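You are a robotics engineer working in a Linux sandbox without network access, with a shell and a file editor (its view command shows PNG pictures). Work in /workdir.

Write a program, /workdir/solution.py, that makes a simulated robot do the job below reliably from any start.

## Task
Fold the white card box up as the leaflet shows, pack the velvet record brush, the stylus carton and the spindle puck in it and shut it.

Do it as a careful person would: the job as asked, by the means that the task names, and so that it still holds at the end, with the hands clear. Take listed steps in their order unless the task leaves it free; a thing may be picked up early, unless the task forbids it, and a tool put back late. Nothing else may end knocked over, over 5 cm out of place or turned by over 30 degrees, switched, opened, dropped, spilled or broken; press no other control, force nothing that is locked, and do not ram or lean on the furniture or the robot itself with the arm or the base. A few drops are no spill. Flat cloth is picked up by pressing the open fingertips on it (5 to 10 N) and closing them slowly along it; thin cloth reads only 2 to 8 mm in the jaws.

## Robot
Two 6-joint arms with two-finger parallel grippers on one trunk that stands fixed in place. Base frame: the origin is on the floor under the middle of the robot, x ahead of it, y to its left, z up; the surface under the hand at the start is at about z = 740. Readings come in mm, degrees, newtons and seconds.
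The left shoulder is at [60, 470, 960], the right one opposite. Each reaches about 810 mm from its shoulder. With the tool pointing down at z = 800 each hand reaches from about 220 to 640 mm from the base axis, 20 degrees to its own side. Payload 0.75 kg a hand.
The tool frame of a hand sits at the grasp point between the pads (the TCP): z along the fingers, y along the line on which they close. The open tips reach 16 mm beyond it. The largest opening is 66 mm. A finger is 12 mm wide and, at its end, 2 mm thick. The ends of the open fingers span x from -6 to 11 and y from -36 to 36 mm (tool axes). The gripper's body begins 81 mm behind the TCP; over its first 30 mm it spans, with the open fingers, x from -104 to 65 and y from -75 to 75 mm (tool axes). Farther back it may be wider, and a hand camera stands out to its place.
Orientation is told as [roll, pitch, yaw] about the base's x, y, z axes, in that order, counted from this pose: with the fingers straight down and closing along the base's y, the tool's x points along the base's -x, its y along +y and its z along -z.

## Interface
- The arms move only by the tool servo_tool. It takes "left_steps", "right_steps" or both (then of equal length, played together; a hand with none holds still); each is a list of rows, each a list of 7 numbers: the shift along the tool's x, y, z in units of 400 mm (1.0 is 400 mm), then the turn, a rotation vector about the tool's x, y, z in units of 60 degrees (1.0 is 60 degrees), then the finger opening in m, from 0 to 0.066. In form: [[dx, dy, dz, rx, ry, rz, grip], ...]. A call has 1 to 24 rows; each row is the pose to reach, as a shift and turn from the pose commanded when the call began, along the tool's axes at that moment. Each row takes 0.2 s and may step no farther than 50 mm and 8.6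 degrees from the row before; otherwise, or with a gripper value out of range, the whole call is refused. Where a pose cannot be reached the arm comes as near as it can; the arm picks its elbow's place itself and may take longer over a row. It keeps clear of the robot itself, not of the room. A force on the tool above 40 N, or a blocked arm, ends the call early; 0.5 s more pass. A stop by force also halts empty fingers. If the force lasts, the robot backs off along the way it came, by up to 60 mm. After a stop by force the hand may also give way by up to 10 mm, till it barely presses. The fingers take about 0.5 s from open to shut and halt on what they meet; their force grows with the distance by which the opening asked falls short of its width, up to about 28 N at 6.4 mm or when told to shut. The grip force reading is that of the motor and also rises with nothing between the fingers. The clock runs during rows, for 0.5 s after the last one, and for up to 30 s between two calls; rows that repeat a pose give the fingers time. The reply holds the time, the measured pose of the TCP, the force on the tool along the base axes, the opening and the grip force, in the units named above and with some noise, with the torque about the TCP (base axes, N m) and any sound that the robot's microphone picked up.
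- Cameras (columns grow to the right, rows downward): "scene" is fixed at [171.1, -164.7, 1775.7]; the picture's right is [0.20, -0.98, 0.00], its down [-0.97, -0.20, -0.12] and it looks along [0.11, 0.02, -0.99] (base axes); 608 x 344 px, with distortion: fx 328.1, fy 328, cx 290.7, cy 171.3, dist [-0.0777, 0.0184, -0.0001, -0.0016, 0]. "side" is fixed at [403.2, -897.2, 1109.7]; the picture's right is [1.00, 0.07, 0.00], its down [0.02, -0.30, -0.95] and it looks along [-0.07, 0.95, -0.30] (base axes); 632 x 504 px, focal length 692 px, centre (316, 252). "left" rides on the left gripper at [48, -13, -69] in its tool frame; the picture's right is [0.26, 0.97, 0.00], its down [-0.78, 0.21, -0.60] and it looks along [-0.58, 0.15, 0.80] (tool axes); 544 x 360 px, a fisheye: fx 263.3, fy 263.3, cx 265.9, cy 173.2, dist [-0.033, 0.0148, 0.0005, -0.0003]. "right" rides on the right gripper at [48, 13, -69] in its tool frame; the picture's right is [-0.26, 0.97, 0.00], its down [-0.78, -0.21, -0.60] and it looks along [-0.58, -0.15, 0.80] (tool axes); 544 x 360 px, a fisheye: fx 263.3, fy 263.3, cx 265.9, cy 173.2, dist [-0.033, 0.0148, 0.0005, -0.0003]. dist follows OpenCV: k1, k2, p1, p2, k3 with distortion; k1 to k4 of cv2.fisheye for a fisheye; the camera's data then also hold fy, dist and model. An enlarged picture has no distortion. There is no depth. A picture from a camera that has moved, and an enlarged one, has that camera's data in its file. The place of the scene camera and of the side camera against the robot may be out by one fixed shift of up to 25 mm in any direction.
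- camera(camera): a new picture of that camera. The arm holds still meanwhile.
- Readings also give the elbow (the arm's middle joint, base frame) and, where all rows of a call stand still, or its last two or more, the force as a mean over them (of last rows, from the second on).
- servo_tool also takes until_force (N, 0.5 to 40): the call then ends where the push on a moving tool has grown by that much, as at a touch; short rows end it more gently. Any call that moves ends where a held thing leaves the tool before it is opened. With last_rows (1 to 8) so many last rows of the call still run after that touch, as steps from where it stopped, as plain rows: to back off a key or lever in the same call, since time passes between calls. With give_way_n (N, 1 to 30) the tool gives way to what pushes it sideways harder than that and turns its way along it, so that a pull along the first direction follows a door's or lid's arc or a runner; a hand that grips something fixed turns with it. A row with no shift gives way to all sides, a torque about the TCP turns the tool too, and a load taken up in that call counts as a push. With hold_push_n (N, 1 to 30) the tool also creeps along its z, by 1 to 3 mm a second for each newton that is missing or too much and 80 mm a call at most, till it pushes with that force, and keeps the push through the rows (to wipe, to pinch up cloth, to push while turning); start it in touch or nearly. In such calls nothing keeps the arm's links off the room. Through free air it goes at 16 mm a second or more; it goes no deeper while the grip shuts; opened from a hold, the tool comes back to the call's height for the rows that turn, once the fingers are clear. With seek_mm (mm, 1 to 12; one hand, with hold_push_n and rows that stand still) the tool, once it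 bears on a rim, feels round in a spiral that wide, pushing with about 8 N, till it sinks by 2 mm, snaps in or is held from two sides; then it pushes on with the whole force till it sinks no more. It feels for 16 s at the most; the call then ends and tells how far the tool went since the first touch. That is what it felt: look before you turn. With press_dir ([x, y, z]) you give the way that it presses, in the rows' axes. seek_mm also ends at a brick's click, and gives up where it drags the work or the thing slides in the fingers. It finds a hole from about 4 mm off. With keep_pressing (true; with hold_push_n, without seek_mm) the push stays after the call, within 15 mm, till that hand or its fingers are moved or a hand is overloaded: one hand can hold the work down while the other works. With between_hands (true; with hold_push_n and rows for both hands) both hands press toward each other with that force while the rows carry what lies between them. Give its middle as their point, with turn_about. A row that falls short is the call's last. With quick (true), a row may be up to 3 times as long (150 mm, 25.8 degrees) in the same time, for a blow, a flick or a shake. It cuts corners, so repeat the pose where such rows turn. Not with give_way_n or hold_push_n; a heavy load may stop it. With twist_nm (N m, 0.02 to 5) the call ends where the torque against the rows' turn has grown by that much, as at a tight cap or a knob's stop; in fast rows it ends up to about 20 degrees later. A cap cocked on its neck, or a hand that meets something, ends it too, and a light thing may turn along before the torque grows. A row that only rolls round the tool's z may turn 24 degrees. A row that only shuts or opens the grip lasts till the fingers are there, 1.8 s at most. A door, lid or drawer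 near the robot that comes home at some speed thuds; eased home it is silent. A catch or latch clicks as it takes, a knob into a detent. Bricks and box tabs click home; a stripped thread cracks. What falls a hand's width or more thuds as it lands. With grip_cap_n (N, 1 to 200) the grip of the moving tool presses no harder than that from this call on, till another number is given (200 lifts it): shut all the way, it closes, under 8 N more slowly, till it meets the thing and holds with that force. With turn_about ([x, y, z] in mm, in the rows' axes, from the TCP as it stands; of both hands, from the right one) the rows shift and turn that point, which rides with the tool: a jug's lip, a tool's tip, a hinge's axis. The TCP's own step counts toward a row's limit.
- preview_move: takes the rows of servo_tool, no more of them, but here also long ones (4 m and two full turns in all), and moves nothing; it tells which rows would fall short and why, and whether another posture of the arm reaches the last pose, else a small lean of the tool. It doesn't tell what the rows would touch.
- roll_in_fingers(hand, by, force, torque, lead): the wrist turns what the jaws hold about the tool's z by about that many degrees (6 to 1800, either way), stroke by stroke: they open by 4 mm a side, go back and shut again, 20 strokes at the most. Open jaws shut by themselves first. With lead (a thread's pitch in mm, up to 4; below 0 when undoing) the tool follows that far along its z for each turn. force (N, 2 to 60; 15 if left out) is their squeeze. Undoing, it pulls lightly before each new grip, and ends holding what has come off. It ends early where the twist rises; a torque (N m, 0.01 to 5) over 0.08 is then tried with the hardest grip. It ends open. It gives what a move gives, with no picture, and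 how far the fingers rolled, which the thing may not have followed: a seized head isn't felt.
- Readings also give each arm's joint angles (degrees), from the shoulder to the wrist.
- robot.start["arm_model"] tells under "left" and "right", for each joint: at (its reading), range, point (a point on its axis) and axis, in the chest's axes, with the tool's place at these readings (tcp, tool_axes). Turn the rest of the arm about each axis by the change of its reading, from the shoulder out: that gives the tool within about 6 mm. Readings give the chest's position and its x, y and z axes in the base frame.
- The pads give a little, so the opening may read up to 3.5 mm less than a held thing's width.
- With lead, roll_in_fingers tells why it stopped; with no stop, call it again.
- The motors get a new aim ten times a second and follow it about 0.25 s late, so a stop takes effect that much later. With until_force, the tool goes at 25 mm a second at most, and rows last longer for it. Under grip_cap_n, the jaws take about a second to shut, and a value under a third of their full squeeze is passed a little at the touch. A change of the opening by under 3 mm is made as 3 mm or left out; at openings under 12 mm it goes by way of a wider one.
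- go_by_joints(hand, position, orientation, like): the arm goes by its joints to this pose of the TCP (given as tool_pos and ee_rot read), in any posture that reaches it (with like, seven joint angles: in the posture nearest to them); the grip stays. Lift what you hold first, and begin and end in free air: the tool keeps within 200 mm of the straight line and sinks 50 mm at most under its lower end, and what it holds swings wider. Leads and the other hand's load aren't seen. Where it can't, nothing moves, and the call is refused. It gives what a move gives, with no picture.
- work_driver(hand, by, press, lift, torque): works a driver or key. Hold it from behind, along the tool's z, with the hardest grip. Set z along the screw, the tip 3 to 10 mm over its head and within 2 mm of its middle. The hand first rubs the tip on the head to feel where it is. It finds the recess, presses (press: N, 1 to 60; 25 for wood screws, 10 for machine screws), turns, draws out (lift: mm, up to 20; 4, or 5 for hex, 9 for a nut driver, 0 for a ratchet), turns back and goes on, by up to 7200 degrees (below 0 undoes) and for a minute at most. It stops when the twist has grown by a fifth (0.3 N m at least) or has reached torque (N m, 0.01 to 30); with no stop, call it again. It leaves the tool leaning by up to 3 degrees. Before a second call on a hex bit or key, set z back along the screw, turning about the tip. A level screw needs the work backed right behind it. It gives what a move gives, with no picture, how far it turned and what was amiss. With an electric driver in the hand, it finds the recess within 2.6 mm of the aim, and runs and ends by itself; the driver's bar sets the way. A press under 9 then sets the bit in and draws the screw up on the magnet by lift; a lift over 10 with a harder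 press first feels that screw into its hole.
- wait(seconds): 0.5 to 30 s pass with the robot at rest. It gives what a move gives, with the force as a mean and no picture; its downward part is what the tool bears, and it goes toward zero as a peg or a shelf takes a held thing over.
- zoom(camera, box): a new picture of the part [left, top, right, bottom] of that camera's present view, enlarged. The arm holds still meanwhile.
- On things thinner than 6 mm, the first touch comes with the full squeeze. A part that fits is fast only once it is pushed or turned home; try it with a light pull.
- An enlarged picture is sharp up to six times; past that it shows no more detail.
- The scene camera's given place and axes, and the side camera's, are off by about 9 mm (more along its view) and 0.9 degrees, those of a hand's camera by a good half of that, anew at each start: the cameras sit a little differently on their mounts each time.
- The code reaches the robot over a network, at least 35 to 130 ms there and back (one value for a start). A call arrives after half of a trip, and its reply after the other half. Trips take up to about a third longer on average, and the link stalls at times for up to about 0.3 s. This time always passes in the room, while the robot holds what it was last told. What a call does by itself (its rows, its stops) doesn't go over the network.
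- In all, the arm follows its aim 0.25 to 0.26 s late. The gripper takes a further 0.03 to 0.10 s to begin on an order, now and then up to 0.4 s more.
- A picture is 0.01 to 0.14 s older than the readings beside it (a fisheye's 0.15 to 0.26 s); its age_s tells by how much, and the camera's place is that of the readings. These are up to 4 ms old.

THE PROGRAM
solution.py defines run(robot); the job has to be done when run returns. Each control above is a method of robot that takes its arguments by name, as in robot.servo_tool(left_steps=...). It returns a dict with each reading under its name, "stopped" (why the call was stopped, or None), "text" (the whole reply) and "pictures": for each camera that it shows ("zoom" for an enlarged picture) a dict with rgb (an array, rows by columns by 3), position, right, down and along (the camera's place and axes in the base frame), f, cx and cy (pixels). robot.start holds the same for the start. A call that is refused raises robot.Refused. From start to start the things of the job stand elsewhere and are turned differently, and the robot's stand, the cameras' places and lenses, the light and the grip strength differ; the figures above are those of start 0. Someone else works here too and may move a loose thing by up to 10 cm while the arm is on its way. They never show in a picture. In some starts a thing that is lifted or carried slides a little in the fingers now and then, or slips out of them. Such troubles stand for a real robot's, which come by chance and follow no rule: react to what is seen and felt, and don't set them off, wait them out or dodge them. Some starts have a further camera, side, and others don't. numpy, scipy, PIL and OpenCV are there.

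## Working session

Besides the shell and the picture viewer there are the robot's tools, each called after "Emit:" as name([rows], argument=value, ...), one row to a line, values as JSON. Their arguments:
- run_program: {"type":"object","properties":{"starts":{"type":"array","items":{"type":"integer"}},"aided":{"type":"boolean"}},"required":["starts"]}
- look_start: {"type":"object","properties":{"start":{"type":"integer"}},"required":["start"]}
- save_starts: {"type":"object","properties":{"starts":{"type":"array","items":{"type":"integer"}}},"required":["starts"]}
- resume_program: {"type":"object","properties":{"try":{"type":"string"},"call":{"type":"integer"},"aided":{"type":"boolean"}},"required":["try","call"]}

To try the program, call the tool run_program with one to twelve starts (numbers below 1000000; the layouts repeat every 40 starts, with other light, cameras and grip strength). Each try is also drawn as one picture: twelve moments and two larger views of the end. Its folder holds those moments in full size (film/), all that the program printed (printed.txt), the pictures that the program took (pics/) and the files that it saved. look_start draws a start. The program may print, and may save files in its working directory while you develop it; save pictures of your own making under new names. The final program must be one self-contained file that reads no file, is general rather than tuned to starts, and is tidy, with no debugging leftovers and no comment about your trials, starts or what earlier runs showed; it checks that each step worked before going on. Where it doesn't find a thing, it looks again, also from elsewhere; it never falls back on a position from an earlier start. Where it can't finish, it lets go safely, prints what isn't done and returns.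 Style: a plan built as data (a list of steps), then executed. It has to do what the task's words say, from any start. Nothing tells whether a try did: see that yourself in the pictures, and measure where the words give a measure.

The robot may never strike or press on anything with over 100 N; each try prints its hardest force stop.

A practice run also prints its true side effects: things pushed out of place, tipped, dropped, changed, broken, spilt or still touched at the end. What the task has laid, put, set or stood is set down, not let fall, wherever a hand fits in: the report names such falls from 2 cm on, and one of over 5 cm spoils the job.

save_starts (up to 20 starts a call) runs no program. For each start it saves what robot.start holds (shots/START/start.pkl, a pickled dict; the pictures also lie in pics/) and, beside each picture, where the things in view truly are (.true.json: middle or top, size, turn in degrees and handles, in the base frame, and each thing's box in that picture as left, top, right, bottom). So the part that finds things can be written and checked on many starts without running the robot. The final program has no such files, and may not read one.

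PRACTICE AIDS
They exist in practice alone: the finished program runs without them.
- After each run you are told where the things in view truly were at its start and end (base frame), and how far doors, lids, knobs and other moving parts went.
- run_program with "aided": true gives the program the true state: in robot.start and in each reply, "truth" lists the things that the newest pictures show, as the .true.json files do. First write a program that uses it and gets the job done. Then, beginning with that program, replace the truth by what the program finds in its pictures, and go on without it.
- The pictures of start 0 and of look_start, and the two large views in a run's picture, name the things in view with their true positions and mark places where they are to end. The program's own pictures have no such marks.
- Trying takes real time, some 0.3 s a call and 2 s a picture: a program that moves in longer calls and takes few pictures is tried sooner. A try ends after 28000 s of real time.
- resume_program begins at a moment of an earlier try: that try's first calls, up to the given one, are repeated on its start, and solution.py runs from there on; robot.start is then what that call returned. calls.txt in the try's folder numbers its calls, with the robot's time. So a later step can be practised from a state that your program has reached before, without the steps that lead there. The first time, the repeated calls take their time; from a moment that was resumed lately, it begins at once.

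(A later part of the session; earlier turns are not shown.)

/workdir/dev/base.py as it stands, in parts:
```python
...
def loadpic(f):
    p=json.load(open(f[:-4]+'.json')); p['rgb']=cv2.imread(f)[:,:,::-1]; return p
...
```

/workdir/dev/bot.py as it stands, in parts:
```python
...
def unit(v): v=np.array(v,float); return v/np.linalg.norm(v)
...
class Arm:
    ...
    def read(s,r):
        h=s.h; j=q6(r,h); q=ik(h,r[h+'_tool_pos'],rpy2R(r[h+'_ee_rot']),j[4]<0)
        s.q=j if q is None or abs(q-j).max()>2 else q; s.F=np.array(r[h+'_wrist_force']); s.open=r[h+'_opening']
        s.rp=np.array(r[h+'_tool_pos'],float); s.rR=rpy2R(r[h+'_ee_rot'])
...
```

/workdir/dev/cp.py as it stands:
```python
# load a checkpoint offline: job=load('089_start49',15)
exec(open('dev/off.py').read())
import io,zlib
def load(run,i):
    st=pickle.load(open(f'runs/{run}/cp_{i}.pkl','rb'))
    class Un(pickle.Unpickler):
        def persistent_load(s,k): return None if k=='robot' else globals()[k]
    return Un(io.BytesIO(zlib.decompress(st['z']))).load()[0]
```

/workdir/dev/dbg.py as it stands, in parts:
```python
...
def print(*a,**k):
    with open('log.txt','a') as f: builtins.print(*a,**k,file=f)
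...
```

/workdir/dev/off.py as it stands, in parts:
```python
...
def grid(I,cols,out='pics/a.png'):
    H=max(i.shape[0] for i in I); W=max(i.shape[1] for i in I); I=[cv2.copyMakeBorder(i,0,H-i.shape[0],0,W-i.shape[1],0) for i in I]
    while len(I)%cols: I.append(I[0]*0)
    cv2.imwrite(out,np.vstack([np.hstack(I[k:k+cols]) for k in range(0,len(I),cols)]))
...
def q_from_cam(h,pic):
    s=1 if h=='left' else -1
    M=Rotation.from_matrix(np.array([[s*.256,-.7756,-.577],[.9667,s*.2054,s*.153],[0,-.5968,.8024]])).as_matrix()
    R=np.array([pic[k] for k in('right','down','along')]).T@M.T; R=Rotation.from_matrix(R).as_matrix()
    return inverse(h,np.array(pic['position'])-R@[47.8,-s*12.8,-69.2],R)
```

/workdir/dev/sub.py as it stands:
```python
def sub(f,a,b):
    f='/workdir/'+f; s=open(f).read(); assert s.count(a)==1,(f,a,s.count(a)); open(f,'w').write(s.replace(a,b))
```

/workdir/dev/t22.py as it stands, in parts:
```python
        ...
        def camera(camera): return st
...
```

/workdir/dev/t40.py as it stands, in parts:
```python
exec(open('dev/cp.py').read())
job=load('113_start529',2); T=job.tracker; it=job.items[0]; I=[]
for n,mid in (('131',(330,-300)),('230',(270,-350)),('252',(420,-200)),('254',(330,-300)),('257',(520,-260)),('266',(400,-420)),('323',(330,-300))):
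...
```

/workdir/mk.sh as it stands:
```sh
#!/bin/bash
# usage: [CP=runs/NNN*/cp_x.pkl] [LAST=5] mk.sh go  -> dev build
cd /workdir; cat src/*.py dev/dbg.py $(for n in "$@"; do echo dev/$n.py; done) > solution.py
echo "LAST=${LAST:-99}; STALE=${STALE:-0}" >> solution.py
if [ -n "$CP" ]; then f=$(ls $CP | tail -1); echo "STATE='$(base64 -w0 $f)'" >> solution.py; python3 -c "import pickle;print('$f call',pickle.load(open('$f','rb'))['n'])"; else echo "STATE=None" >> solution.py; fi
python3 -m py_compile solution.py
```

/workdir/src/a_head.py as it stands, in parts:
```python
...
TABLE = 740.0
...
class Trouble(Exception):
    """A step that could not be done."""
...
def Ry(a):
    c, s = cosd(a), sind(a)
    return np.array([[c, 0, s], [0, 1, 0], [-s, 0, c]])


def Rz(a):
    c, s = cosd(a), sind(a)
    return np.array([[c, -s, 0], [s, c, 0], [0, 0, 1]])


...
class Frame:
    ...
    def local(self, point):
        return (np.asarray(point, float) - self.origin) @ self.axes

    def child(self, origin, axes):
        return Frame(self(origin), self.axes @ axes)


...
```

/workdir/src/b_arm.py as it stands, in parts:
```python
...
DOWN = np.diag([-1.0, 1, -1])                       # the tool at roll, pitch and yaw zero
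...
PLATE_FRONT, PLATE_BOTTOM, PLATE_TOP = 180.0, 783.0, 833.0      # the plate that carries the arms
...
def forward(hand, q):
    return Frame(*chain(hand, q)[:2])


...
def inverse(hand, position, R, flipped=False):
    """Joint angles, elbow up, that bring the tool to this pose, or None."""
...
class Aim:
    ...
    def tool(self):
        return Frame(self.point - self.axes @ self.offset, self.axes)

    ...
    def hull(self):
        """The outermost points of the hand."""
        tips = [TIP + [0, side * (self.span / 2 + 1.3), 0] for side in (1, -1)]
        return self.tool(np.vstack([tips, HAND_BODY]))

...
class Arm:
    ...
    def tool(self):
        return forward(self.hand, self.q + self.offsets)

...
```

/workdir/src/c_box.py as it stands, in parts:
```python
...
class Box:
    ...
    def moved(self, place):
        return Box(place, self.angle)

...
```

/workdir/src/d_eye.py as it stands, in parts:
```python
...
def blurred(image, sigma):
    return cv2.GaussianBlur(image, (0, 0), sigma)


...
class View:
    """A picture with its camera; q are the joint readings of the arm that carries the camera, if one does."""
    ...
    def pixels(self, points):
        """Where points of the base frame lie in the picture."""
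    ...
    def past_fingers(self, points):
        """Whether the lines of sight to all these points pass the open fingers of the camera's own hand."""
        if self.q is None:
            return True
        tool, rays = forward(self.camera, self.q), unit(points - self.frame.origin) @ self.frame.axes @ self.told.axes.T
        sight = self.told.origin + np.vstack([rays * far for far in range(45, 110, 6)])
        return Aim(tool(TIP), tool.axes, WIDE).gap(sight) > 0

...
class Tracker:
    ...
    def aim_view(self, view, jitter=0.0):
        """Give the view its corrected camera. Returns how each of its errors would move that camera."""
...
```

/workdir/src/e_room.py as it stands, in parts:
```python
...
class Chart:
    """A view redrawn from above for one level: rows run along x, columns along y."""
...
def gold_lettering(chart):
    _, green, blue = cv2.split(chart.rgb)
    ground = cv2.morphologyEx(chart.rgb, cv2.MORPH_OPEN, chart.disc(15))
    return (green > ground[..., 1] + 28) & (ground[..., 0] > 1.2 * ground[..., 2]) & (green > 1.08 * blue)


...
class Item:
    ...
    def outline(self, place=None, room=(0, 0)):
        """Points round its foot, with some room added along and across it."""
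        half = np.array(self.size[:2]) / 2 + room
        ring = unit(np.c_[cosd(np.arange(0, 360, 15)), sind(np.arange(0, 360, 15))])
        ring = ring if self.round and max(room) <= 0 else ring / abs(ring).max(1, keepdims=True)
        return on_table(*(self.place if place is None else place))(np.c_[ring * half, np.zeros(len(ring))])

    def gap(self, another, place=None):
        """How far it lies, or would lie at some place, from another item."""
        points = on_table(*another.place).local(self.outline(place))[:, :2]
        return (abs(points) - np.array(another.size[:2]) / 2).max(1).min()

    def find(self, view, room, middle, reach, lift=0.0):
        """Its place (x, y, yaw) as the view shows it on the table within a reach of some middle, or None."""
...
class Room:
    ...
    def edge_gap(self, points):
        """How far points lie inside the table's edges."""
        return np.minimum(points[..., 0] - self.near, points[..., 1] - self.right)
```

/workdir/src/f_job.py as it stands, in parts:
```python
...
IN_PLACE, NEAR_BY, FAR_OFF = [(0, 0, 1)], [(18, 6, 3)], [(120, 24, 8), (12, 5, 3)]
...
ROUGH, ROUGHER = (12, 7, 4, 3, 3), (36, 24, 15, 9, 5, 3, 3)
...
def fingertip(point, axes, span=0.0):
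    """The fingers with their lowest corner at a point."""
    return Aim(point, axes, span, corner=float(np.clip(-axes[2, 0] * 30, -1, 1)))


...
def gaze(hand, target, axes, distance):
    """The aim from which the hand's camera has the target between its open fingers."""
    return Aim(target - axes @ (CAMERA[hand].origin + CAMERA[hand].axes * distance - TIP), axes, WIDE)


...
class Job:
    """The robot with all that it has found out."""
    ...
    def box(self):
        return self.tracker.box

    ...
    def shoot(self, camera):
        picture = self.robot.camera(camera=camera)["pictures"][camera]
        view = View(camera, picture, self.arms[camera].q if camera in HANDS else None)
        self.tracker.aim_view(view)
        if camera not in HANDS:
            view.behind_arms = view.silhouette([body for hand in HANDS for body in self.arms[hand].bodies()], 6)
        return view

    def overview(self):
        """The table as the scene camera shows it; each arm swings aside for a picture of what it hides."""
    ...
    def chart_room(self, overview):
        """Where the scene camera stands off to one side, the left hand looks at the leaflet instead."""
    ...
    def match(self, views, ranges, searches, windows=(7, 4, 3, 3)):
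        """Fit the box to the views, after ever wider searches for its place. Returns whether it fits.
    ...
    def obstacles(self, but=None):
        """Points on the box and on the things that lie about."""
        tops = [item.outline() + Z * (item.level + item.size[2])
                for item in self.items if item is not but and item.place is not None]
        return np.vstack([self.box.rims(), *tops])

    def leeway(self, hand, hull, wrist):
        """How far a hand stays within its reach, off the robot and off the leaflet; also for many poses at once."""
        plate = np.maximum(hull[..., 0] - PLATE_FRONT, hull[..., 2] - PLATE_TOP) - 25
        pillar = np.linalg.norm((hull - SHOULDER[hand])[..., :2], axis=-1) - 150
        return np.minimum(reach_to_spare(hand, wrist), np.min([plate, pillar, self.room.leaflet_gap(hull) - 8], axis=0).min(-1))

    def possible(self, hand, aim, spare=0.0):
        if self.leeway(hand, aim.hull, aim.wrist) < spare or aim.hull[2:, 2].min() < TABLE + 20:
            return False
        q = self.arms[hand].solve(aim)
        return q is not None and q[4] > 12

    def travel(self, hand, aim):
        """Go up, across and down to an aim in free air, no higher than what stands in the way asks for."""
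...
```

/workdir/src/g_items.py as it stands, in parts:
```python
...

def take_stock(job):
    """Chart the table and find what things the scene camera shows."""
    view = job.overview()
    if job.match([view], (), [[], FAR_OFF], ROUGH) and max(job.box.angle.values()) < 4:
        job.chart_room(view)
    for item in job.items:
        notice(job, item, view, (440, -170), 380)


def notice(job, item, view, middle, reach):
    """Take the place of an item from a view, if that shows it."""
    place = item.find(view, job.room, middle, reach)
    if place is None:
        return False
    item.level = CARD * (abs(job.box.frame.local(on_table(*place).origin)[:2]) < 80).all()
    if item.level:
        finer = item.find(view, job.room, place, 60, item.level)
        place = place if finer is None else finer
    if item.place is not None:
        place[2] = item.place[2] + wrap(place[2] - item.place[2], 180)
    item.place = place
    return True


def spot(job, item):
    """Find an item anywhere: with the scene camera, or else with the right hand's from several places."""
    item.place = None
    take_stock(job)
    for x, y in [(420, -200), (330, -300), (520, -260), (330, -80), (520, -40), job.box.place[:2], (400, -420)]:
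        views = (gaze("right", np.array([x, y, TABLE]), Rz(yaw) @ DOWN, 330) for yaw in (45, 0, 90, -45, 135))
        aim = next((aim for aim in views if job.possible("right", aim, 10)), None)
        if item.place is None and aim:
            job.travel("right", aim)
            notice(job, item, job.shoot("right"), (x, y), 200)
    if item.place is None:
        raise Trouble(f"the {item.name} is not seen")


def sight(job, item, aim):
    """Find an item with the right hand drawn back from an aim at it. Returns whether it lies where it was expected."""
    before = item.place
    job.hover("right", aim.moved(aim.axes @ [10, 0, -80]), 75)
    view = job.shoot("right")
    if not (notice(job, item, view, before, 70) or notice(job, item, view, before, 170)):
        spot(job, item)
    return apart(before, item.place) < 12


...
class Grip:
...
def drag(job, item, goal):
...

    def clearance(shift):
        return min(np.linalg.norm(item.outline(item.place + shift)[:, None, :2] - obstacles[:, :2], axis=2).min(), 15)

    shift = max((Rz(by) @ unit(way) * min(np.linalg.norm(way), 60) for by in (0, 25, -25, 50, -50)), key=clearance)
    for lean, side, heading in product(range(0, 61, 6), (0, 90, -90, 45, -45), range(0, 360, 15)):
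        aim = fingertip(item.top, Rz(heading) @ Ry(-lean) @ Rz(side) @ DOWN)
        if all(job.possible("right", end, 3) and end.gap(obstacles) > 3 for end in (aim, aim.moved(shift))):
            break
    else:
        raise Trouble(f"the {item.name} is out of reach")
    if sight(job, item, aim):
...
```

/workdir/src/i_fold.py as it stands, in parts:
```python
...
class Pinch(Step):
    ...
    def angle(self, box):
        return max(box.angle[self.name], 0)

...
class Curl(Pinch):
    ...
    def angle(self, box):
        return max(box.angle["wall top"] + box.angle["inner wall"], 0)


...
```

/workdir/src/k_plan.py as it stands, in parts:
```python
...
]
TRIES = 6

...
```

View /workdir/pics/a.png

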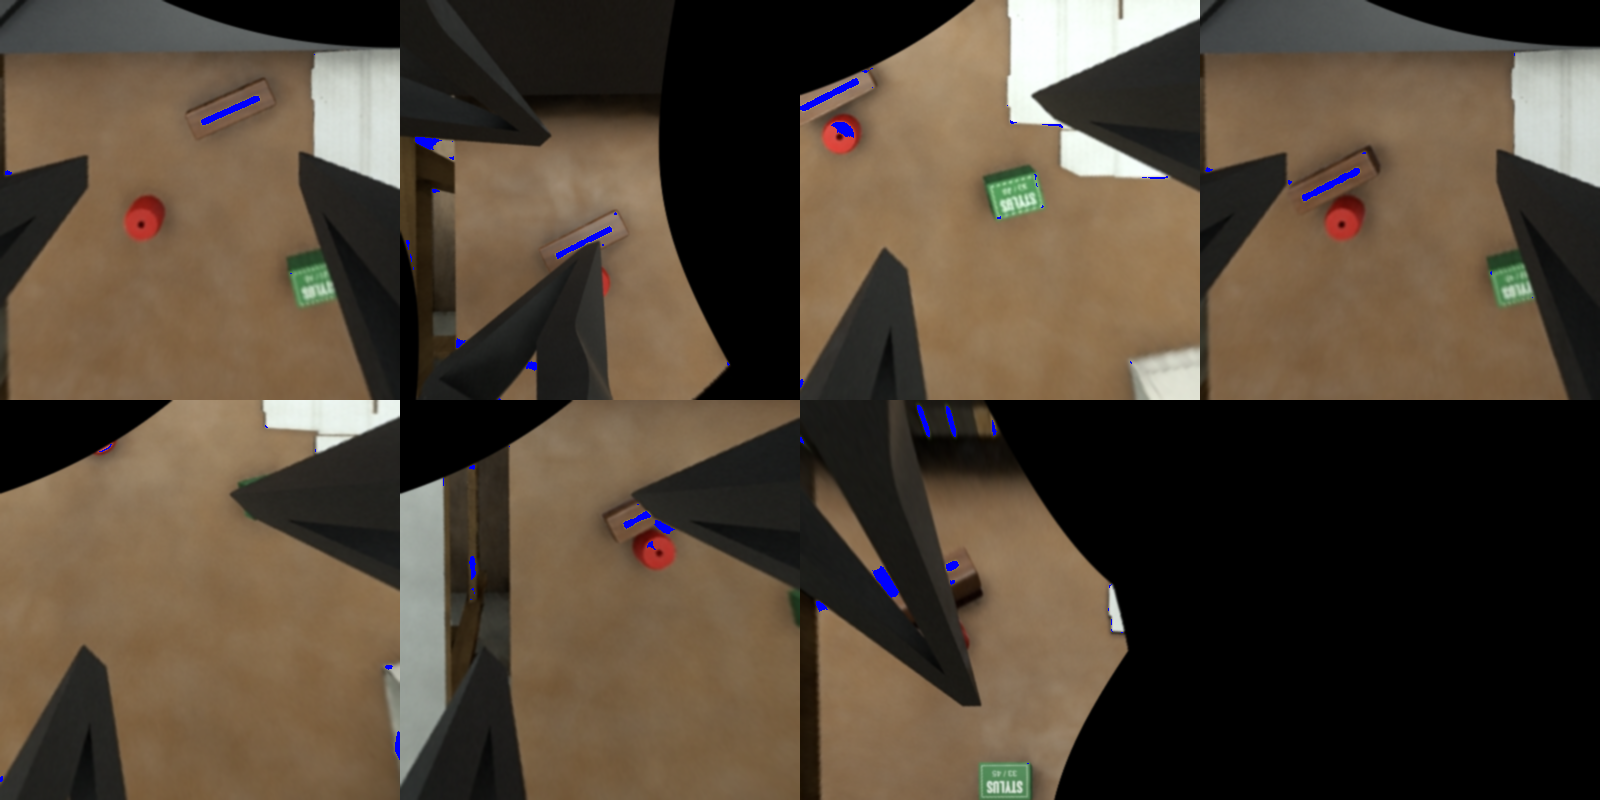

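```bash
cd /workdir && ls runs/112_start529/pics/*.png | sed 's/.*\///' | awk -F_ '$1>268' | tr '\n' ' '; cat > dev/t41.py <<'E'
exec(open('dev/cp.py').read())
job=load('113_start529',2); T=job.tracker; it=job.items[0]; I=[]
for f in sorted(glob.glob('runs/112_start529/pics/*_scene.png'))[-12:]:
    pic=loadpic(f[:-4]); v=View('scene',pic); T.aim_view(v); mid=(440,-170)
    p=it.find(v,job.room,mid,380); print(f[-13:],p)
    if p is not None and len(I)<2:
        ch=Chart(v,np.subtract(mid,380),np.add(mid,380),20,1.0); ch.rgb=blurred(ch.rgb,.8); m=gold_lettering(ch)
        o=ch.rgb.clip(0,255).astype(np.uint8)[...,::-1].copy(); o[m>0]=(255,0,0); cv2.circle(o,tuple(map(int,(p[:2]-ch.low)[::-1])),45,(0,255,0)); I.append(o)
if I: grid(I,2)
E
python3 dev/t41.py 2>&1 | cut -c1-200
```

```text
270_left.png 271_right.png 274_scene.png 277_scene.png 282_scene.png 287_left.png 289_left.png 292_scene.png 295_scene.png 300_scene.png 305_left.png 307_left.png 313_right.png 323_right.png 328_left.png 329_right.png 332_scene.png 335_scene.png 340_scene.png 345_left.png 347_left.png 352_left.png 353_right.png 357_scene.png 360_scene.png 365_scene.png 370_left.png 372_left.png 274_scene.png None
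277_scene.png [ 229.14 -436.49   77.2 ]
282_scene.png None
292_scene.png [ 737.83 -202.09  -48.81]
295_scene.png [ 228.47 -441.49   78.02]
300_scene.png None
332_scene.png None
335_scene.png [ 228.75 -434.95   78.18]
340_scene.png None
357_scene.png None
360_scene.png [ 229.29 -437.17   77.91]
365_scene.png None
```

View /workdir/pics/a.png

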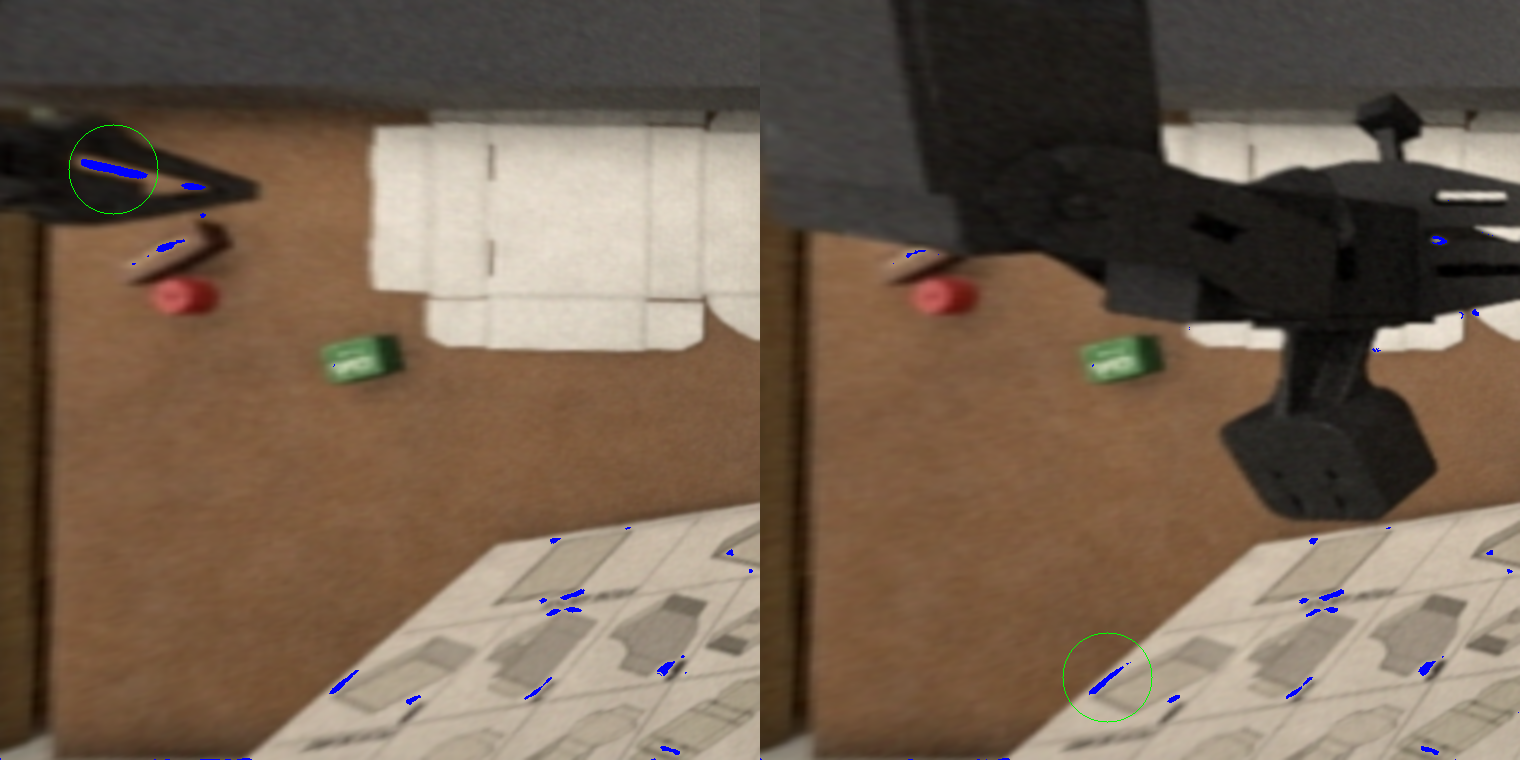

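```bash
cd /workdir && cat dev/sub.py && grep -n "take_stock\|spot(" src/*.py && cat > /tmp/e.py <<'E'
exec(open('dev/sub.py').read())
s=open('src/g_items.py').read()
a=s.index('def take_stock'); b=s.index('def notice')
s=s[:a]+'''SEARCH = [(420, -200), (300, -330), (540, -330), (290, -90), (560, -90), (410, -430), (420, 60), (420, 260)]


def take_stock(job):
    """Find the box with the scene camera and, as long as it lies flat, chart the table. Returns the view."""
    view = job.overview()
    if job.match([view], (), [[], FAR_OFF], ROUGH) and max(job.box.angle.values()) < 4:
        job.chart_room(view)
    return view


'''+s[b:]
a=s.index('def spot'); b=s.index('def sight')
s=s[:a]+'''def vantage(job, place):
    """An aim from which the right hand's camera looks down on a place, or None."""
    aims = (gaze("right", np.r_[place[:2], TABLE], Rz(yaw) @ Ry(pitch) @ DOWN, 330)
            for pitch, yaw in product((15, 0, -15), (45, 0, 90, -45, 135)))
    return next((aim for aim in aims if job.possible("right", aim, 10) and aim.point[0] > PLATE_FRONT + 50), None)


def glance(job, item, place, reach):
    """Look down on a place. Returns whether the item is seen within a reach of it."""
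    aim = vantage(job, place)
    if aim is None:
        return False
    job.travel("right", aim)
    return notice(job, item, job.shoot("right"), place, reach)


def spot(job, item, overview=None):
    """Find an item anywhere, first where the scene camera seems to show it. Only a look straight at it counts."""
    hints = [item.find(overview or take_stock(job), job.room, (440, -170), 380), item.place]
    for place in [hint for hint in hints if hint is not None] + SEARCH + [job.box.place]:
        if glance(job, item, place, 230) and (np.linalg.norm(item.place[:2] - place[:2]) < 50 or glance(job, item, item.place, 90)):
            return
    item.place = None
    raise Trouble(f"the {item.name} is not seen")


'''+s[b:]
open('src/g_items.py','w').write(s)
sub('src/h_station.py','''        take_stock(job)
        for item in job.items:
            if item.place is None:
                spot(job, item)
''','''        overview = take_stock(job)
        for item in job.items:
            spot(job, item, overview)
''')
sub('src/f_job.py','''        plate = np.maximum(hull[..., 0] - PLATE_FRONT, hull[..., 2] - PLATE_TOP) - 25
''','''        below = np.maximum(PLATE_BOTTOM - hull[..., 2], 0)
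        plate = np.maximum(hull[..., 0] + below / 2 - PLATE_FRONT, hull[..., 2] - PLATE_TOP) - 25
''')
sub('src/g_items.py','''    def clearance(shift):
        return min(np.linalg.norm(item.outline(item.place + shift)[:, None, :2] - obstacles[:, :2], axis=2).min(), 15)

    shift = max((Rz(by) @ unit(way) * min(np.linalg.norm(way), 60) for by in (0, 25, -25, 50, -50)), key=clearance)
    for lean, side, heading in product(range(0, 61, 6), (0, 90, -90, 45, -45), range(0, 360, 15)):
        aim = fingertip(item.top, Rz(heading) @ Ry(-lean) @ Rz(side) @ DOWN)
        if all(job.possible("right", end, 3) and end.gap(obstacles) > 3 for end in (aim, aim.moved(shift))):
            break
''','''    def clearance(shift):
        return min(np.linalg.norm(item.outline(item.place + shift)[:, None, :2] - obstacles[:, :2], axis=2).min(), 15)

    shifts = [Rz(by) @ unit(way) * min(np.linalg.norm(way), 60) for by in (0, 25, -25, 50, -50, 75, -75)]
    shifts.sort(key=lambda shift: -clearance(shift) - clearance(shift / 2) / 2 - 8 * unit(shift) @ unit(way))
    for shift, lean, side, heading in product(shifts, range(0, 61, 6), (0, 90, -90, 45, -45), range(0, 360, 15)):
        aim = fingertip(item.top, Rz(heading) @ Ry(-lean) @ Rz(side) @ DOWN)
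        if all(job.possible("right", end, 3) and end.gap(obstacles) > 3 for end in (aim, aim.moved(shift))):
            break
''')
sub('src/k_plan.py','TRIES = 6','TRIES = 8')
E
python3 /tmp/e.py; cat > dev/t42.py <<'E'
exec(open('dev/cp.py').read())
for run in ('113_start529','111_start70'):
  job=load(run,2); it=job.items[0]
  pic=loadpic(f'runs/112_start529/pics/131_right'); q0=q_from_cam('right',pic); v0=View('right',pic,q0); t0=forward('right',q0)
  def view_at(aim):
    q=inverse('right',aim.tool.origin,aim.axes); v=deepcopy(v0); v.q=q
    v.told=v.frame=aim.tool.child(t0.local(v0.told.origin),t0.axes.T@v0.told.axes); return v
  V=[(p,vantage(job,p)) for p in SEARCH]; print([a is not None for p,a in V]); V=[(p,view_at(a)) for p,a in V if a]
  def vis(v,pl,mid,reach):
    o=it.outline(pl,(-4,-4))+Z*20; px=v.pixels(it.outline(pl,(-10,-8))+Z*20)
    return (px>3).all() and (px<[540,356]).all() and v.past_fingers(o) and abs(np.subtract(pl[:2],mid[:2])).max()<reach-42
  print('      '+''.join(f'{y:<10}' for y in range(-500,301,100)))
  for x in range(200,701,25):
    row=''
    for y in range(-500,301,20):
        n=min(sum(vis(v,(x,y,a),p,230) for p,v in V) for a in (0,45,90,135)); row+=f'{n}'+(' ' if vantage(job,(x,y)) else '!')
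    print(x,' ',row)
E
python3 dev/t42.py
```

```text
def sub(f,a,b):
    f='/workdir/'+f; s=open(f).read(); assert s.count(a)==1,(f,a,s.count(a)); open(f,'w').write(s.replace(a,b))
src/g_items.py:5:def take_stock(job):
src/g_items.py:29:def spot(job, item):
src/g_items.py:32:    take_stock(job)
src/g_items.py:49:        spot(job, item)
src/g_items.py:118:        spot(job, item)
src/h_station.py:173:        take_stock(job)
src/h_station.py:176:                spot(job, item)
[True, True, True, True, True, True, True, False]
      -500      -400      -300      -200      -100      0         100       200       300       
200   0!0!0 0 0 0 0!0!0 1 1 1 1 1 1 1 1 0 0 0 0 0 0 0 0 0 0 0 1 1 0 0 0 0 0 0 0!0!0!0!0!
225   0!0 0 0 0 1 1 1 1 1 1 1 1 1 2 1 1 1 1 0 0 1 1 1 1 1 1 1 1 1 0 0 0 0 0 0!0!0!0!0!0!
250   0 0 0 1 1 1 0 1 1 1 1 1 1 1 2 3 2 2 2 1 1 1 1 1 1 1 1 1 2 2 1 0 0 0 0!0!0!0!0!0!0!
275   0 1 1 1 2 1 1 1 1 1 1 1 1 2 3 3 3 1 1 1 1 1 1 1 1 1 1 2 2 1 0 0 0 0 0 0 0 0 0 0 0!
300   1 1 2 2 1 1 1 1 1 1 1 2 2 3 3 3 2 2 1 1 1 1 1 1 1 2 2 2 2 1 0 0 0 0 0 0 0 0 0 0 0!
325   2 2 2 2 2 1 1 1 1 2 2 2 1 2 2 2 2 2 1 1 1 1 2 2 2 2 2 2 2 1 0 0 0 0 0 0 0 0 0 0!0!
350   2 2 2 2 2 2 2 2 2 2 2 1 2 2 2 2 2 2 1 2 2 2 2 2 2 2 2 2 2 1 0 0 0 0 0 0 0 0 0 0!0!
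375   2 2 2 2 2 2 3 3 3 3 2 2 2 2 2 2 2 2 0 1 1 2 2 2 3 2 2 2 2 2 1 0 0 0 0 0 0 0 0!0!0!
400   2 2 2 2 2 2 3 4 4 3 2 1 2 2 2 2 2 1 1 2 2 2 2 1 1 1 1 2 2 2 1 1 1 0 0 0 0 0!0!0!0!
425   2 2 2 2 3 3 4 4 4 2 2 1 2 2 2 2 2 1 2 3 3 2 0 0 0 1 1 1 1 1 1 1 1 1 1 0 0!0!0!0!0!
450   1 2 3 3 3 3 4 4 2 2 1 1 1 2 2 2 3 2 2 3 3 1 1 0 0 0 1 1 1 1 1 1 1 1 1 1!1!0!0!0!0!
475   2 2 3 3 3 3 4 2 2 2 1 1 2 2 3 3 3 2 2 3 2 1 1 1 1 0 0 1 1 1 1 1 1 1 1 1!1!1!0!0!0!
500   1 1 1 2 2 2 2 2 2 2 2 2 2 1 2 2 2 2 2 2 2 2 1 1 1 0 0 1 1 1 1 1 1 1 1!1!1!1!0!0!0!
525   1 1 1 2 2 2 2 2 2 2 2 2 3 1 1 2 2 2 2 2 2 2 2 2 1 0 0 1 1 1 1 1 1 1 1!1!1!1!0!0!0!
550   1 1 1 1 1 2 2 2 2 2 2 2 3 2 2 2 2 2 2 2 2 2 2 2 2 1 0 0 1 1 1 1 1 1!1!1!1!1!0!0!0!
575   1 1 0 0 0 1 2 2 2 2 2 2 3 2 1 2 2 1 2 2 2 2 2 2 2 1 1 1 1 1 1 1 1!1!1!1!1!1!0!0!0!
600   1 0 0 0 0 0 0 1 1 1 1 1 2 1 1 1 2 2 1 2 2 2 2 2 2 1 1 1 1 2 1 1!1!1!1!1!1!1!0!0!0!
625   0 0 0 0 0 0 0 0 1 1 1 1 1 1 1 1 1 1 0 1 1 1 1 1 1 1 1 1 1 1 0!0!0!0!0!0!0!0!0!0!0!
650   0 0 0 0 0 0 0 0 1 1 1 1 1 1 1 1 1 1 0 0 1 1 1 1 1 1 1 1 1 1!0!0!0!0!0!0!0!0!0!0!0!
675   0 0 0 0 0 0 0 0 0 1 1 1 1 1 1 1 1 1 0 0 1 1 1 1 1 1 1 1!1!1!0!0!0!0!0!0!0!0!0!0!0!
700   0 0 0 0 0 0 0 0 0 0 1 1 1 1 1 1 1 1 0 0 0 1 1 1 1 1 1!1!1!1!0!0!0!0!0!0!0!0!0!0!0!
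[True, True, True, True, True, True, True, False]
      -500      -400      -300      -200      -100      0         100       200       300       
200   0!0 0 0 0 0 0!0!0 1 1 1 1 1 1 1 1 0 0 0 0 0 0 0 0 0 0 0 1 1 0 0 0 0 0 0 0!0!0!0!0!
225   0 0 0 0 0 1 1 1 1 1 1 1 1 1 2 1 1 1 1 0 0 1 1 1 1 1 1 1 1 1 0 0 0 0 0 0!0!0!0!0!0!
250   0 0 0 1 1 1 0 1 1 1 1 1 1 1 2 3 2 2 2 1 1 1 1 1 1 1 1 1 2 2 1 0 0 0 0!0!0!0!0!0!0!
275   0 1 1 1 2 1 1 1 1 1 1 1 1 2 3 3 3 1 1 1 1 1 1 1 1 1 1 2 2 1 0 0 0 0 0 0 0 0 0 0 0!
300   1 1 2 2 1 1 1 1 1 1 1 2 2 3 3 3 2 2 1 1 1 1 1 1 1 2 2 2 2 1 0 0 0 0 0 0 0 0 0 0 0!
325   2 2 2 2 2 1 1 1 1 2 2 2 1 2 2 2 2 2 1 1 1 1 2 2 2 2 2 2 2 1 0 0 0 0 0 0 0 0 0 0!0!
350   2 2 2 2 2 2 2 2 2 2 2 1 2 2 2 2 2 2 1 2 2 2 2 2 2 2 2 2 2 1 0 0 0 0 0 0 0 0 0 0!0!
375   2 2 2 2 2 2 3 3 3 3 2 2 2 2 2 2 2 2 0 1 1 2 2 2 3 2 2 2 2 2 1 0 0 0 0 0 0 0 0!0!0!
400   2 2 2 2 2 2 3 4 4 3 2 1 2 2 2 2 2 1 1 2 2 2 2 1 1 1 1 2 2 2 1 1 1 0 0 0 0 0!0!0!0!
425   2 2 2 2 3 3 4 4 4 2 2 1 2 2 2 2 2 1 2 3 3 2 0 0 0 1 1 1 1 1 1 1 1 1 1 0 0!0!0!0!0!
450   1 2 3 3 3 3 4 4 2 2 1 1 1 2 2 2 3 2 2 3 3 1 1 0 0 0 1 1 1 1 1 1 1 1 1 1!1!0!0!0!0!
475   2 2 3 3 3 3 4 2 2 2 1 1 2 2 3 3 3 2 2 3 2 1 1 1 1 0 0 1 1 1 1 1 1 1 1 1!1!1!0!0!0!
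500   1 1 1 2 2 2 2 2 2 2 2 2 2 1 2 2 2 2 2 2 2 2 1 1 1 0 0 1 1 1 1 1 1 1 1!1!1!1!0!0!0!
525   1 1 1 2 2 2 2 2 2 2 2 2 3 1 1 2 2 2 2 2 2 2 2 2 1 0 0 1 1 1 1 1 1 1 1!1!1!1!0!0!0!
550   1 1 1 1 1 2 2 2 2 2 2 2 3 2 2 2 2 2 2 2 2 2 2 2 2 1 0 0 1 1 1 1 1 1!1!1!1!1!0!0!0!
575   1 1 0 0 0 1 2 2 2 2 2 2 3 2 1 2 2 1 2 2 2 2 2 2 2 1 1 1 1 1 1 1 1!1!1!1!1!1!0!0!0!
600   1 0 0 0 0 0 0 1 1 1 1 1 2 1 1 1 2 2 1 2 2 2 2 2 2 1 1 1 1 2 1 1!1!1!1!1!1!1!0!0!0!
625   0 0 0 0 0 0 0 0 1 1 1 1 1 1 1 1 1 1 0 1 1 1 1 1 1 1 1 1 1 1 0!0!0!0!0!0!0!0!0!0!0!
650   0 0 0 0 0 0 0 0 1 1 1 1 1 1 1 1 1 1 0 0 1 1 1 1 1 1 1 1 1 1!0!0!0!0!0!0!0!0!0!0!0!
675   0 0 0 0 0 0 0 0 0 1 1 1 1 1 1 1 1 1 0 0 1 1 1 1 1 1 1 1!1!1!0!0!0!0!0!0!0!0!0!0!0!
700   0 0 0 0 0 0 0 0 0 0 1 1 1 1 1 1 1 1 0 0 0 1 1 1 1 1 1!1!1!1!0!0!0!0!0!0!0!0!0!0!0!
```

```bash
cd /workdir && cat > /tmp/e.py <<'E'
exec(open('dev/sub.py').read())
sub('src/g_items.py','SEARCH = [(420, -200), (300, -330), (540, -330), (290, -90), (560, -90), (410, -430), (420, 60), (420, 260)]','SEARCH = np.array(list(product((270, 430, 590), range(-430, 100, 120))))       # places to look at for a lost item')
sub('src/g_items.py','product((15, 0, -15), (45','product((15, 0, -15, -30), (45')
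sub('src/g_items.py','''    hints = [item.find(overview or take_stock(job), job.room, (440, -170), 380), item.place]
    for place in [hint for hint in hints if hint is not None] + SEARCH + [job.box.place]:
''','''    middle = SEARCH.mean(0)
    hints = [hint for hint in (item.find(overview or take_stock(job), job.room, middle, 380), item.place) if hint is not None]
    last = hints[-1][:2] if hints else middle
    for place in hints + sorted([*SEARCH, job.box.place], key=lambda place: np.linalg.norm(place[:2] - last)):
''')
E
python3 /tmp/e.py; sed -i "s/for run in ('113_start529','111_start70')/for run in ('111_start70',)/" dev/t42.py; python3 dev/t42.py
```

```text
[True, True, True, True, True, True, True, True, True, True, True, True, True, True, True]
      -500      -400      -300      -200      -100      0         100       200       300       
200   0!0 1 1 1 1 1 1 1 3 3 3 3 1 1 2 2 2 2 1 1 2 2 3 3 1 1 1 1 2 2 1 1 1 1 1 1 0 0!0!0!
225   0 0 1 1 1 1 1 1 2 3 3 3 3 2 2 3 3 2 2 2 2 3 3 3 3 2 2 2 2 2 2 1 1 1 1 1 1 0!0!0!0!
250   0 1 1 1 2 3 3 3 2 3 4 4 4 3 2 3 4 4 3 3 2 3 4 4 4 3 2 2 3 3 3 1 1 1 1 1 1!0!0!0!0!
275   1 1 1 3 3 3 2 2 3 4 4 3 2 2 3 4 4 4 3 2 3 4 4 4 3 2 2 3 3 3 2 1 1 1 1 1 1 0 0 0 0!
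300   1 3 3 3 3 2 2 3 3 3 3 2 2 2 3 3 3 3 3 3 4 4 4 3 3 3 3 3 2 2 2 1 1 1 1 1 1 0 0 0 0 
325   2 3 3 3 3 2 2 3 3 3 3 3 2 3 3 3 3 3 4 4 4 4 4 4 4 3 3 3 2 2 2 1 1 1 1 1 1 0 0 0 0 
350   2 4 4 4 3 2 2 4 4 4 4 2 2 3 3 3 3 2 3 3 4 4 4 3 4 2 2 2 2 1 2 1 1 1 1 1 1 0 0 0 0 
375   2 4 4 4 3 3 2 4 4 4 3 3 2 3 3 3 3 3 2 3 3 3 4 4 3 1 1 1 2 2 1 0 0 0 1 1 1 0 0 0 0 
400   2 4 4 4 3 3 3 5 4 4 3 3 2 4 3 3 3 3 2 4 3 3 3 3 3 2 1 1 1 1 2 1 0 0 0 0 1 0 0 0 0 
425   2 4 4 5 5 4 4 5 4 5 4 4 3 4 4 4 4 4 3 4 4 4 3 4 3 2 3 2 2 1 1 1 1 1 0 0 0 0 0 0 0 
450   2 4 5 4 4 4 4 6 5 4 4 3 2 4 5 4 4 3 2 4 5 4 4 3 3 3 3 2 2 1 1 1 1 1 1 1 0 0 0 0 0 
475   1 2 2 2 2 2 2 3 3 3 3 2 3 3 3 3 3 2 3 3 3 3 3 3 3 2 3 2 2 2 2 1 1 1 1 1 1 0 0 0 0!
500   1 2 2 3 3 2 2 3 3 4 4 3 3 3 3 4 3 3 3 3 3 4 3 3 3 2 3 3 2 2 2 1 1 1 1 1 1 0 0 0!0!
525   1 2 2 3 3 2 2 3 3 4 4 3 3 3 3 4 4 3 3 3 3 4 4 3 3 2 2 3 3 2 2 1 1 1 1 1 1 0 0 0!0!
550   1 2 2 2 3 3 3 3 3 3 4 4 4 3 3 3 4 4 4 3 3 3 4 4 4 2 2 3 3 3 3 1 1 1 1 1 1 0 0!0!0!
575   1 2 2 2 3 3 3 4 3 3 4 4 4 4 3 3 4 4 4 4 4 3 3 3 4 3 3 2 3 3 3 2 2 1 1 1 1 0 0!0!0!
600   1 2 2 2 2 2 3 4 4 3 3 3 3 4 4 3 3 3 3 4 3 3 3 3 3 3 3 3 4 3 3 2 2 2 2 1 1 0!0!0!0!
625   0 2 2 1 1 1 1 3 2 2 2 2 1 3 2 2 2 2 1 2 2 2 2 2 2 2 2 2 2 2 2 1 1 1 1 1 1!0!0!0!0!
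650   0 1 1 1 1 1 1 1 2 2 2 2 2 1 2 2 2 2 2 1 2 2 2 2 2 1 2 2 2 2 2 1 1 1 1 1!1!0!0!0!0!
675   0 0 0 1 1 1 1 1 1 2 2 2 2 1 1 2 2 2 2 1 1 2 2 2 2 1 2 2 2 2 2 1 1 1 1!1!1!0!0!0!0!
700   0 0 0 1 1 1 1 1 1 2 2 2 2 1 1 2 2 2 2 1 1 2 2 2 2 1 1 2 2 2 2 1!1!1!1!1!1!0!0!0!0!
```

```bash
cd /workdir && ./mk.sh go && tail -3 runs/112_start529/calls.txt
```

```text
332 1026.7 s camera
333 1032.2 s servo_tool
334 1035.4 s servo_tool
```

Emit:
resume_program(try="112_start529", call=225, aided=true)

```text
start 529: the program ran to its end; ended at 2414 s after 727 calls; force stops 0; side effects: none; picture: runs/114_start529/film.png
truly, at the start (base frame, mm): white card box middle [270.0, 11.0, 741.0], turned -1.0 degrees; velvet record brush middle [241.0, -269.0, 750.0], turned 113.0 degrees; white card box inside top [270.0, 13.0, 743.0], turned -1.0 degrees; stylus carton middle [418.0, -182.0, 749.0], turned -77.0 degrees; spindle puck middle [356.0, -360.0, 748.0], turned -156.0 degrees; white card box right side middle [383.0, 10.0, 741.0], turned to -0.0 degrees (shut 90.0, open 0.0); white card box back wall middle [271.0, 120.0, 741.0], turned to -0.0 degrees (shut 90.0, open 0.0); white card box front wall middle [268.0, -97.0, 741.0], turned to -0.0 degrees (shut 90.0, open 0.0); white card box left side middle [156.0, 13.0, 741.0], turned to -0.0 degrees (shut 90.0, open 0.0); white card box right back ear middle [384.0, 117.0, 741.0], turned to 0.0 degrees (shut 90.0, open 0.0); white card box right front ear middle [381.0, -98.0, 741.0], turned to -0.0 degrees (shut 90.0, open 0.0); white card box wall top middle [268.0, -127.0, 741.0], turned to -0.0 degrees (shut 90.0, open 0.0); white card box left back ear middle [158.0, 120.0, 741.0],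 turned to 0.0 degrees (shut 90.0, open 0.0); white card box inner wall middle [267.0, -156.0, 741.0], turned to -0.0 degrees (shut 90.0, open 0.0); white card box left front ear middle [155.0, -95.0, 741.0], turned to -0.0 degrees (shut 90.0, open 0.0); white card box lid middle [272.0, 223.0, 741.0], turned to 0.0 degrees (shut 90.0, open 0.0)
truly, at the end (base frame, mm): white card box middle [404.0, -8.0, 741.0], turned -3.0 degrees; velvet record brush middle [392.0, 6.0, 753.0], turned 177.0 degrees; white card box inside top [404.0, -6.0, 743.0], turned -3.0 degrees; stylus carton middle [371.0, -41.0, 752.0], turned -93.0 degrees; spindle puck middle [431.0, -46.0, 751.0], turned 111.0 degrees; white card box wall top middle [400.0, -87.0, 795.0], turned to 90.0 degrees (shut 90.0, open 0.0); white card box front wall middle [400.0, -90.0, 768.0], turned to 89.5 degrees (shut 90.0, open 0.0); white card box inner wall middle [400.0, -83.0, 768.0], turned to 89.3 degrees (shut 90.0, open 0.0); white card box left back ear middle [351.0, 73.0, 768.0], turned to 89.5 degrees (shut 90.0, open 0.0); white card box lid flap middle [401.0, -78.0, 772.0], turned to 87.2 degrees (shut 90.0, open 0.0); white card box back wall middle [408.0, 74.0, 768.0], turned to 87.6 degrees (shut 90.0, open 0.0); white card box right front ear middle [457.0, -89.0, 768.0], turned to 89.6 degrees (shut 90.0, open 0.0)
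truly, parts that move: white card box right side turns from 90 (shut) to 0 (open) degrees: -0 at the start, -0 to 155.2 on the way, 90.1 at the end; white card box back wall turns from 90 (shut) to 0 (open) degrees: -0 at the start, -0.1 to 90.5 on the way, 87.6 at the end; white card box front wall turns from 90 (shut) to 0 (open) degrees: -0 at the start, -0.1 to 90.5 on the way, 89.5 at the end; white card box left side turns from 90 (shut) to 0 (open) degrees: -0 at the start, -0 to 156.8 on the way, 90 at the end; white card box right back ear turns from 90 (shut) to 0 (open) degrees: 0 at the start, -63.8 to 167.7 on the way, 89.5 at the end; white card box right front ear turns from 90 (shut) to 0 (open) degrees: -0 at the start, -63.8 to 159.1 on the way, 89.6 at the end; white card box wall top turns from 90 (shut) to 0 (open) degrees: -0 at the start, -0.1 to 97.7 on the way, 90 at the end; white card box left back ear turns from 90 (shut) to 0 (open) degrees: 0 at the start, -67.2 to 167.9 on the way, 89.5 at the end
```

```bash
cd /workdir && cat src/*.py > solution.py; sed -n '/#### 3/,/#### 4/p' runs/114_start529/log.txt | grep '^[+>W#!]' | cut -c1-200; sed -n '/#### 16/,/#### 19/p' runs/114_start529/log.txt | grep '^[+>W#!]\|drag' | cut -c1-200; grep '^While\|ALL DONE' runs/114_start529/log.txt | cut -c1-500
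```

```text
#### 3 make room for folding call 62 t=895.0
+ 83 glance:1463<spot:1472 r brush not seen
+ 85 glance:1463<spot:1472 r brush (array([ 312.1, -370.2,  -62.4]), np.float64(0.0), array([-0.9, -2.2,  1.6]))
+ 87 glance:1463<spot:1472 r brush (array([ 311.5, -368. ,  -63.4]), np.float64(0.0), array([-1.5,  0. ,  0.6]))
+ 89 glance:1463<spot:1472 r carton (array([ 418.2, -182.4,  -76. ]), np.float64(0.0), array([ 0.2, -0.4,  1. ]))
+ 91 glance:1463<spot:1472 r puck (array([ 356., -361.,    0.]), np.float64(0.0), array([  0.,  -1., -24.]))
+ 93 glance:1463<spot:1472 r puck (array([ 354., -360.,    0.]), np.float64(0.0), array([ -2.,   0., -24.]))
> grip stylus carton 0 0 0 [ 418.2 -182.4  -76. ] -> [ 510. -300.  -90.] 0.0s
+ 96 sight:1483<pick_up:1556 r carton (array([ 415.7, -182.8,  -76. ]), np.float64(0.0), array([-2.3, -0.8,  1. ]))
+ 106 sight:1483<set_down:1581 r carton (array([ 512. , -297.5,  -90. ]), np.float64(0.0), array([-4. , -0.5,  0. ]))
#### 4 fold the right side call 106 t=1004.4
#### 16 pack the velvet record brush call 594 t=2110.4
+ 600 sight:1483<drag:1614 r brush (array([ 309.6, -367.2,  -63.4]), np.float64(0.0), array([-3.4,  0.8,  0.6]))
  602 press:1302<drag:1615 r [ -76.4 -366.6   20.2] e [ 1.1 -1.1  0.2] F [ 1  2 15] o0.0/25.9 
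  603 drag:1617<park:1691 r [ -68.2 -425.3   20.1] e [ 0.1  0.7 -0.1] F [7 6 5] o0.0/26.3 brush=(320,-427,750,116,0)
  604 let_go:1313<drag:1618 r [ -69.6 -425.8   44.4] e [-1.3  0.3 -0.8] F [-1 -1 -9] o0.0/26.1 
+ 606 sight:1483<drag:1620 r brush (array([ 316.1, -426.1,  -63.4]), np.float64(0.0), array([-3.9,  0.9,  0.6]))
> grip velvet record brush 0 0 0 [ 316.1 -426.1  -63.4] -> [ 360. -450.    0.] 0.0s
+ 608 sight:1483<pick_up:1556 r brush (array([ 315.5, -425.4,  -63.4]), np.float64(0.0), array([-4.5,  1.6,  0.6]))
+ 618 sight:1483<set_down:1581 r brush (array([ 359.5, -452.5,    0. ]), np.float64(0.0), array([-3.5,  1.5,  0. ]))
> grip velvet record brush 0 0 0 [ 359.5 -452.5    0. ] -> [389.3  11.6  -2.1] 0.0s
+ 626 sight:1483<pick_up:1556 r brush (array([ 359. , -452.5,    0. ]), np.float64(0.0), array([-4. ,  1.5,  0. ]))
+ 638 sight:1483<set_down:1581 r brush (array([389.8,   8.9,  -2. ]), np.float64(3.0), array([-2.2,  0.9, -0. ]))
#### 17 pack the stylus carton call 638 t=2203.8
> grip stylus carton 0 0 0 [ 512.  -297.5  -90. ] -> [369.1 -39.8 -92.2] 0.0s
+ 645 sight:1483<pick_up:1556 r carton (array([ 511. , -296.5,  -90. ]), np.float64(0.0), array([-5. ,  0.5,  0. ]))
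+ 657 sight:1483<set_down:1581 r carton (array([367.7, -39.3, -91.7]), np.float64(3.0), array([-4.3, -0.3,  0.3]))
#### 18 pack the spindle puck call 657 t=2248.1
> grip spindle puck 0 0 0 [ 354. -360.    0.] -> [429.2 -42.3 -92.2] 0.0s
+ 663 sight:1483<pick_up:1556 r puck (array([ 352., -359.,    0.]), np.float64(0.0), array([ -4.,   1., -24.]))
+ 675 sight:1483<set_down:1581 r puck (array([ 427.7,  -41.8, -180. ]), np.float64(3.0), array([-3.3,  2.2, 68. ]))
#### 19 shut the lid call 675 t=2287.0
#### ALL DONE  {'box': (404, -8, 741, -3, 0), 'brush': (392, 6, 753, 177, 0), 'carton': (371, -41, 752, -93, 0), 'puck': (431, -46, 751, 111, 0), 'LFE': 89.6, 'LS': 90.0, 'FW': 89.5, 'WT': 90.0, 'IW': 89.3, 'LBE': 89.5, 'BW': 87.6, 'FL': 87.2, 'RFE': 89.6, 'RS': 90.1, 'RW': 93.8, 'LID': 92.5, 'LW': 93.5, 'RBE': 89.5, 'leaflet': (668, 167, 873, -81, 0), 'tin': (426, -820, 757, -90, 0)}
```

```bash
cd /workdir && cat > /tmp/e.py <<'E'
exec(open('dev/sub.py').read())
sub('src/g_items.py','''        return min(np.linalg.norm(item.outline(item.place + shift)[:, None, :2] - obstacles[:, :2], axis=2).min(), 15)
''','''        foot = item.outline(item.place + shift)
        return min(np.linalg.norm(foot[:, None, :2] - obstacles[:, :2], axis=2).min(), job.room.edge_gap(foot).min(), 15)
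''')
E
python3 /tmp/e.py; mkdir -p bak/src_114 && cp src/*.py bak/src_114/
cat > dev/lf.py <<'E'
_m2=Job.match
def m2(s,views,*a):
    ok=_m2(s,views,*a)
    if s.ready: s.robot.camera(camera='scene')
    return ok
Job.match=m2
E
grep -l leaflet shots/{30,70,110,150,190,230,270,310,350,390,430}/pics/*scene*.true.json 2>/dev/null; grep -c leaflet runs/105_start30/log.txt; grep leaflet runs/105_start30/log.txt | cut -c1-200; LAST=11 ./mk.sh lf go
```

```text
shots/70/pics/000_scene.true.json
shots/110/pics/000_scene.true.json
shots/150/pics/000_scene.true.json
shots/190/pics/000_scene.true.json
shots/230/pics/000_scene.true.json
shots/270/pics/000_scene.true.json
shots/310/pics/000_scene.true.json
shots/350/pics/000_scene.true.json
shots/390/pics/000_scene.true.json
3
#### 0 find the blank, the table's edges and the leaflet call 0 t=0
  3 travel:1257<go_home:1262 l [330.7 430.3 249.8] e [ 0.7  0.3 -0.2] F [ 9 -2  4] o66.1/0.0 box=(272,195,741,27,0) brush=(351,-126,750,-92,0) carton=(261,-62,749,174,0) puck=(356,-41,748,85,0) leafle
#### ALL DONE  {'box': (410, -7, 741, -2, 0), 'brush': (390, 7, 753, -2, 0), 'carton': (376, -43, 752, -91, 0), 'puck': (436, -41, 752, -10, 0), 'IW': 89.3, 'WT': 89.9, 'FW': 89.5, 'LFE': 89.6, 'LS': 
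```

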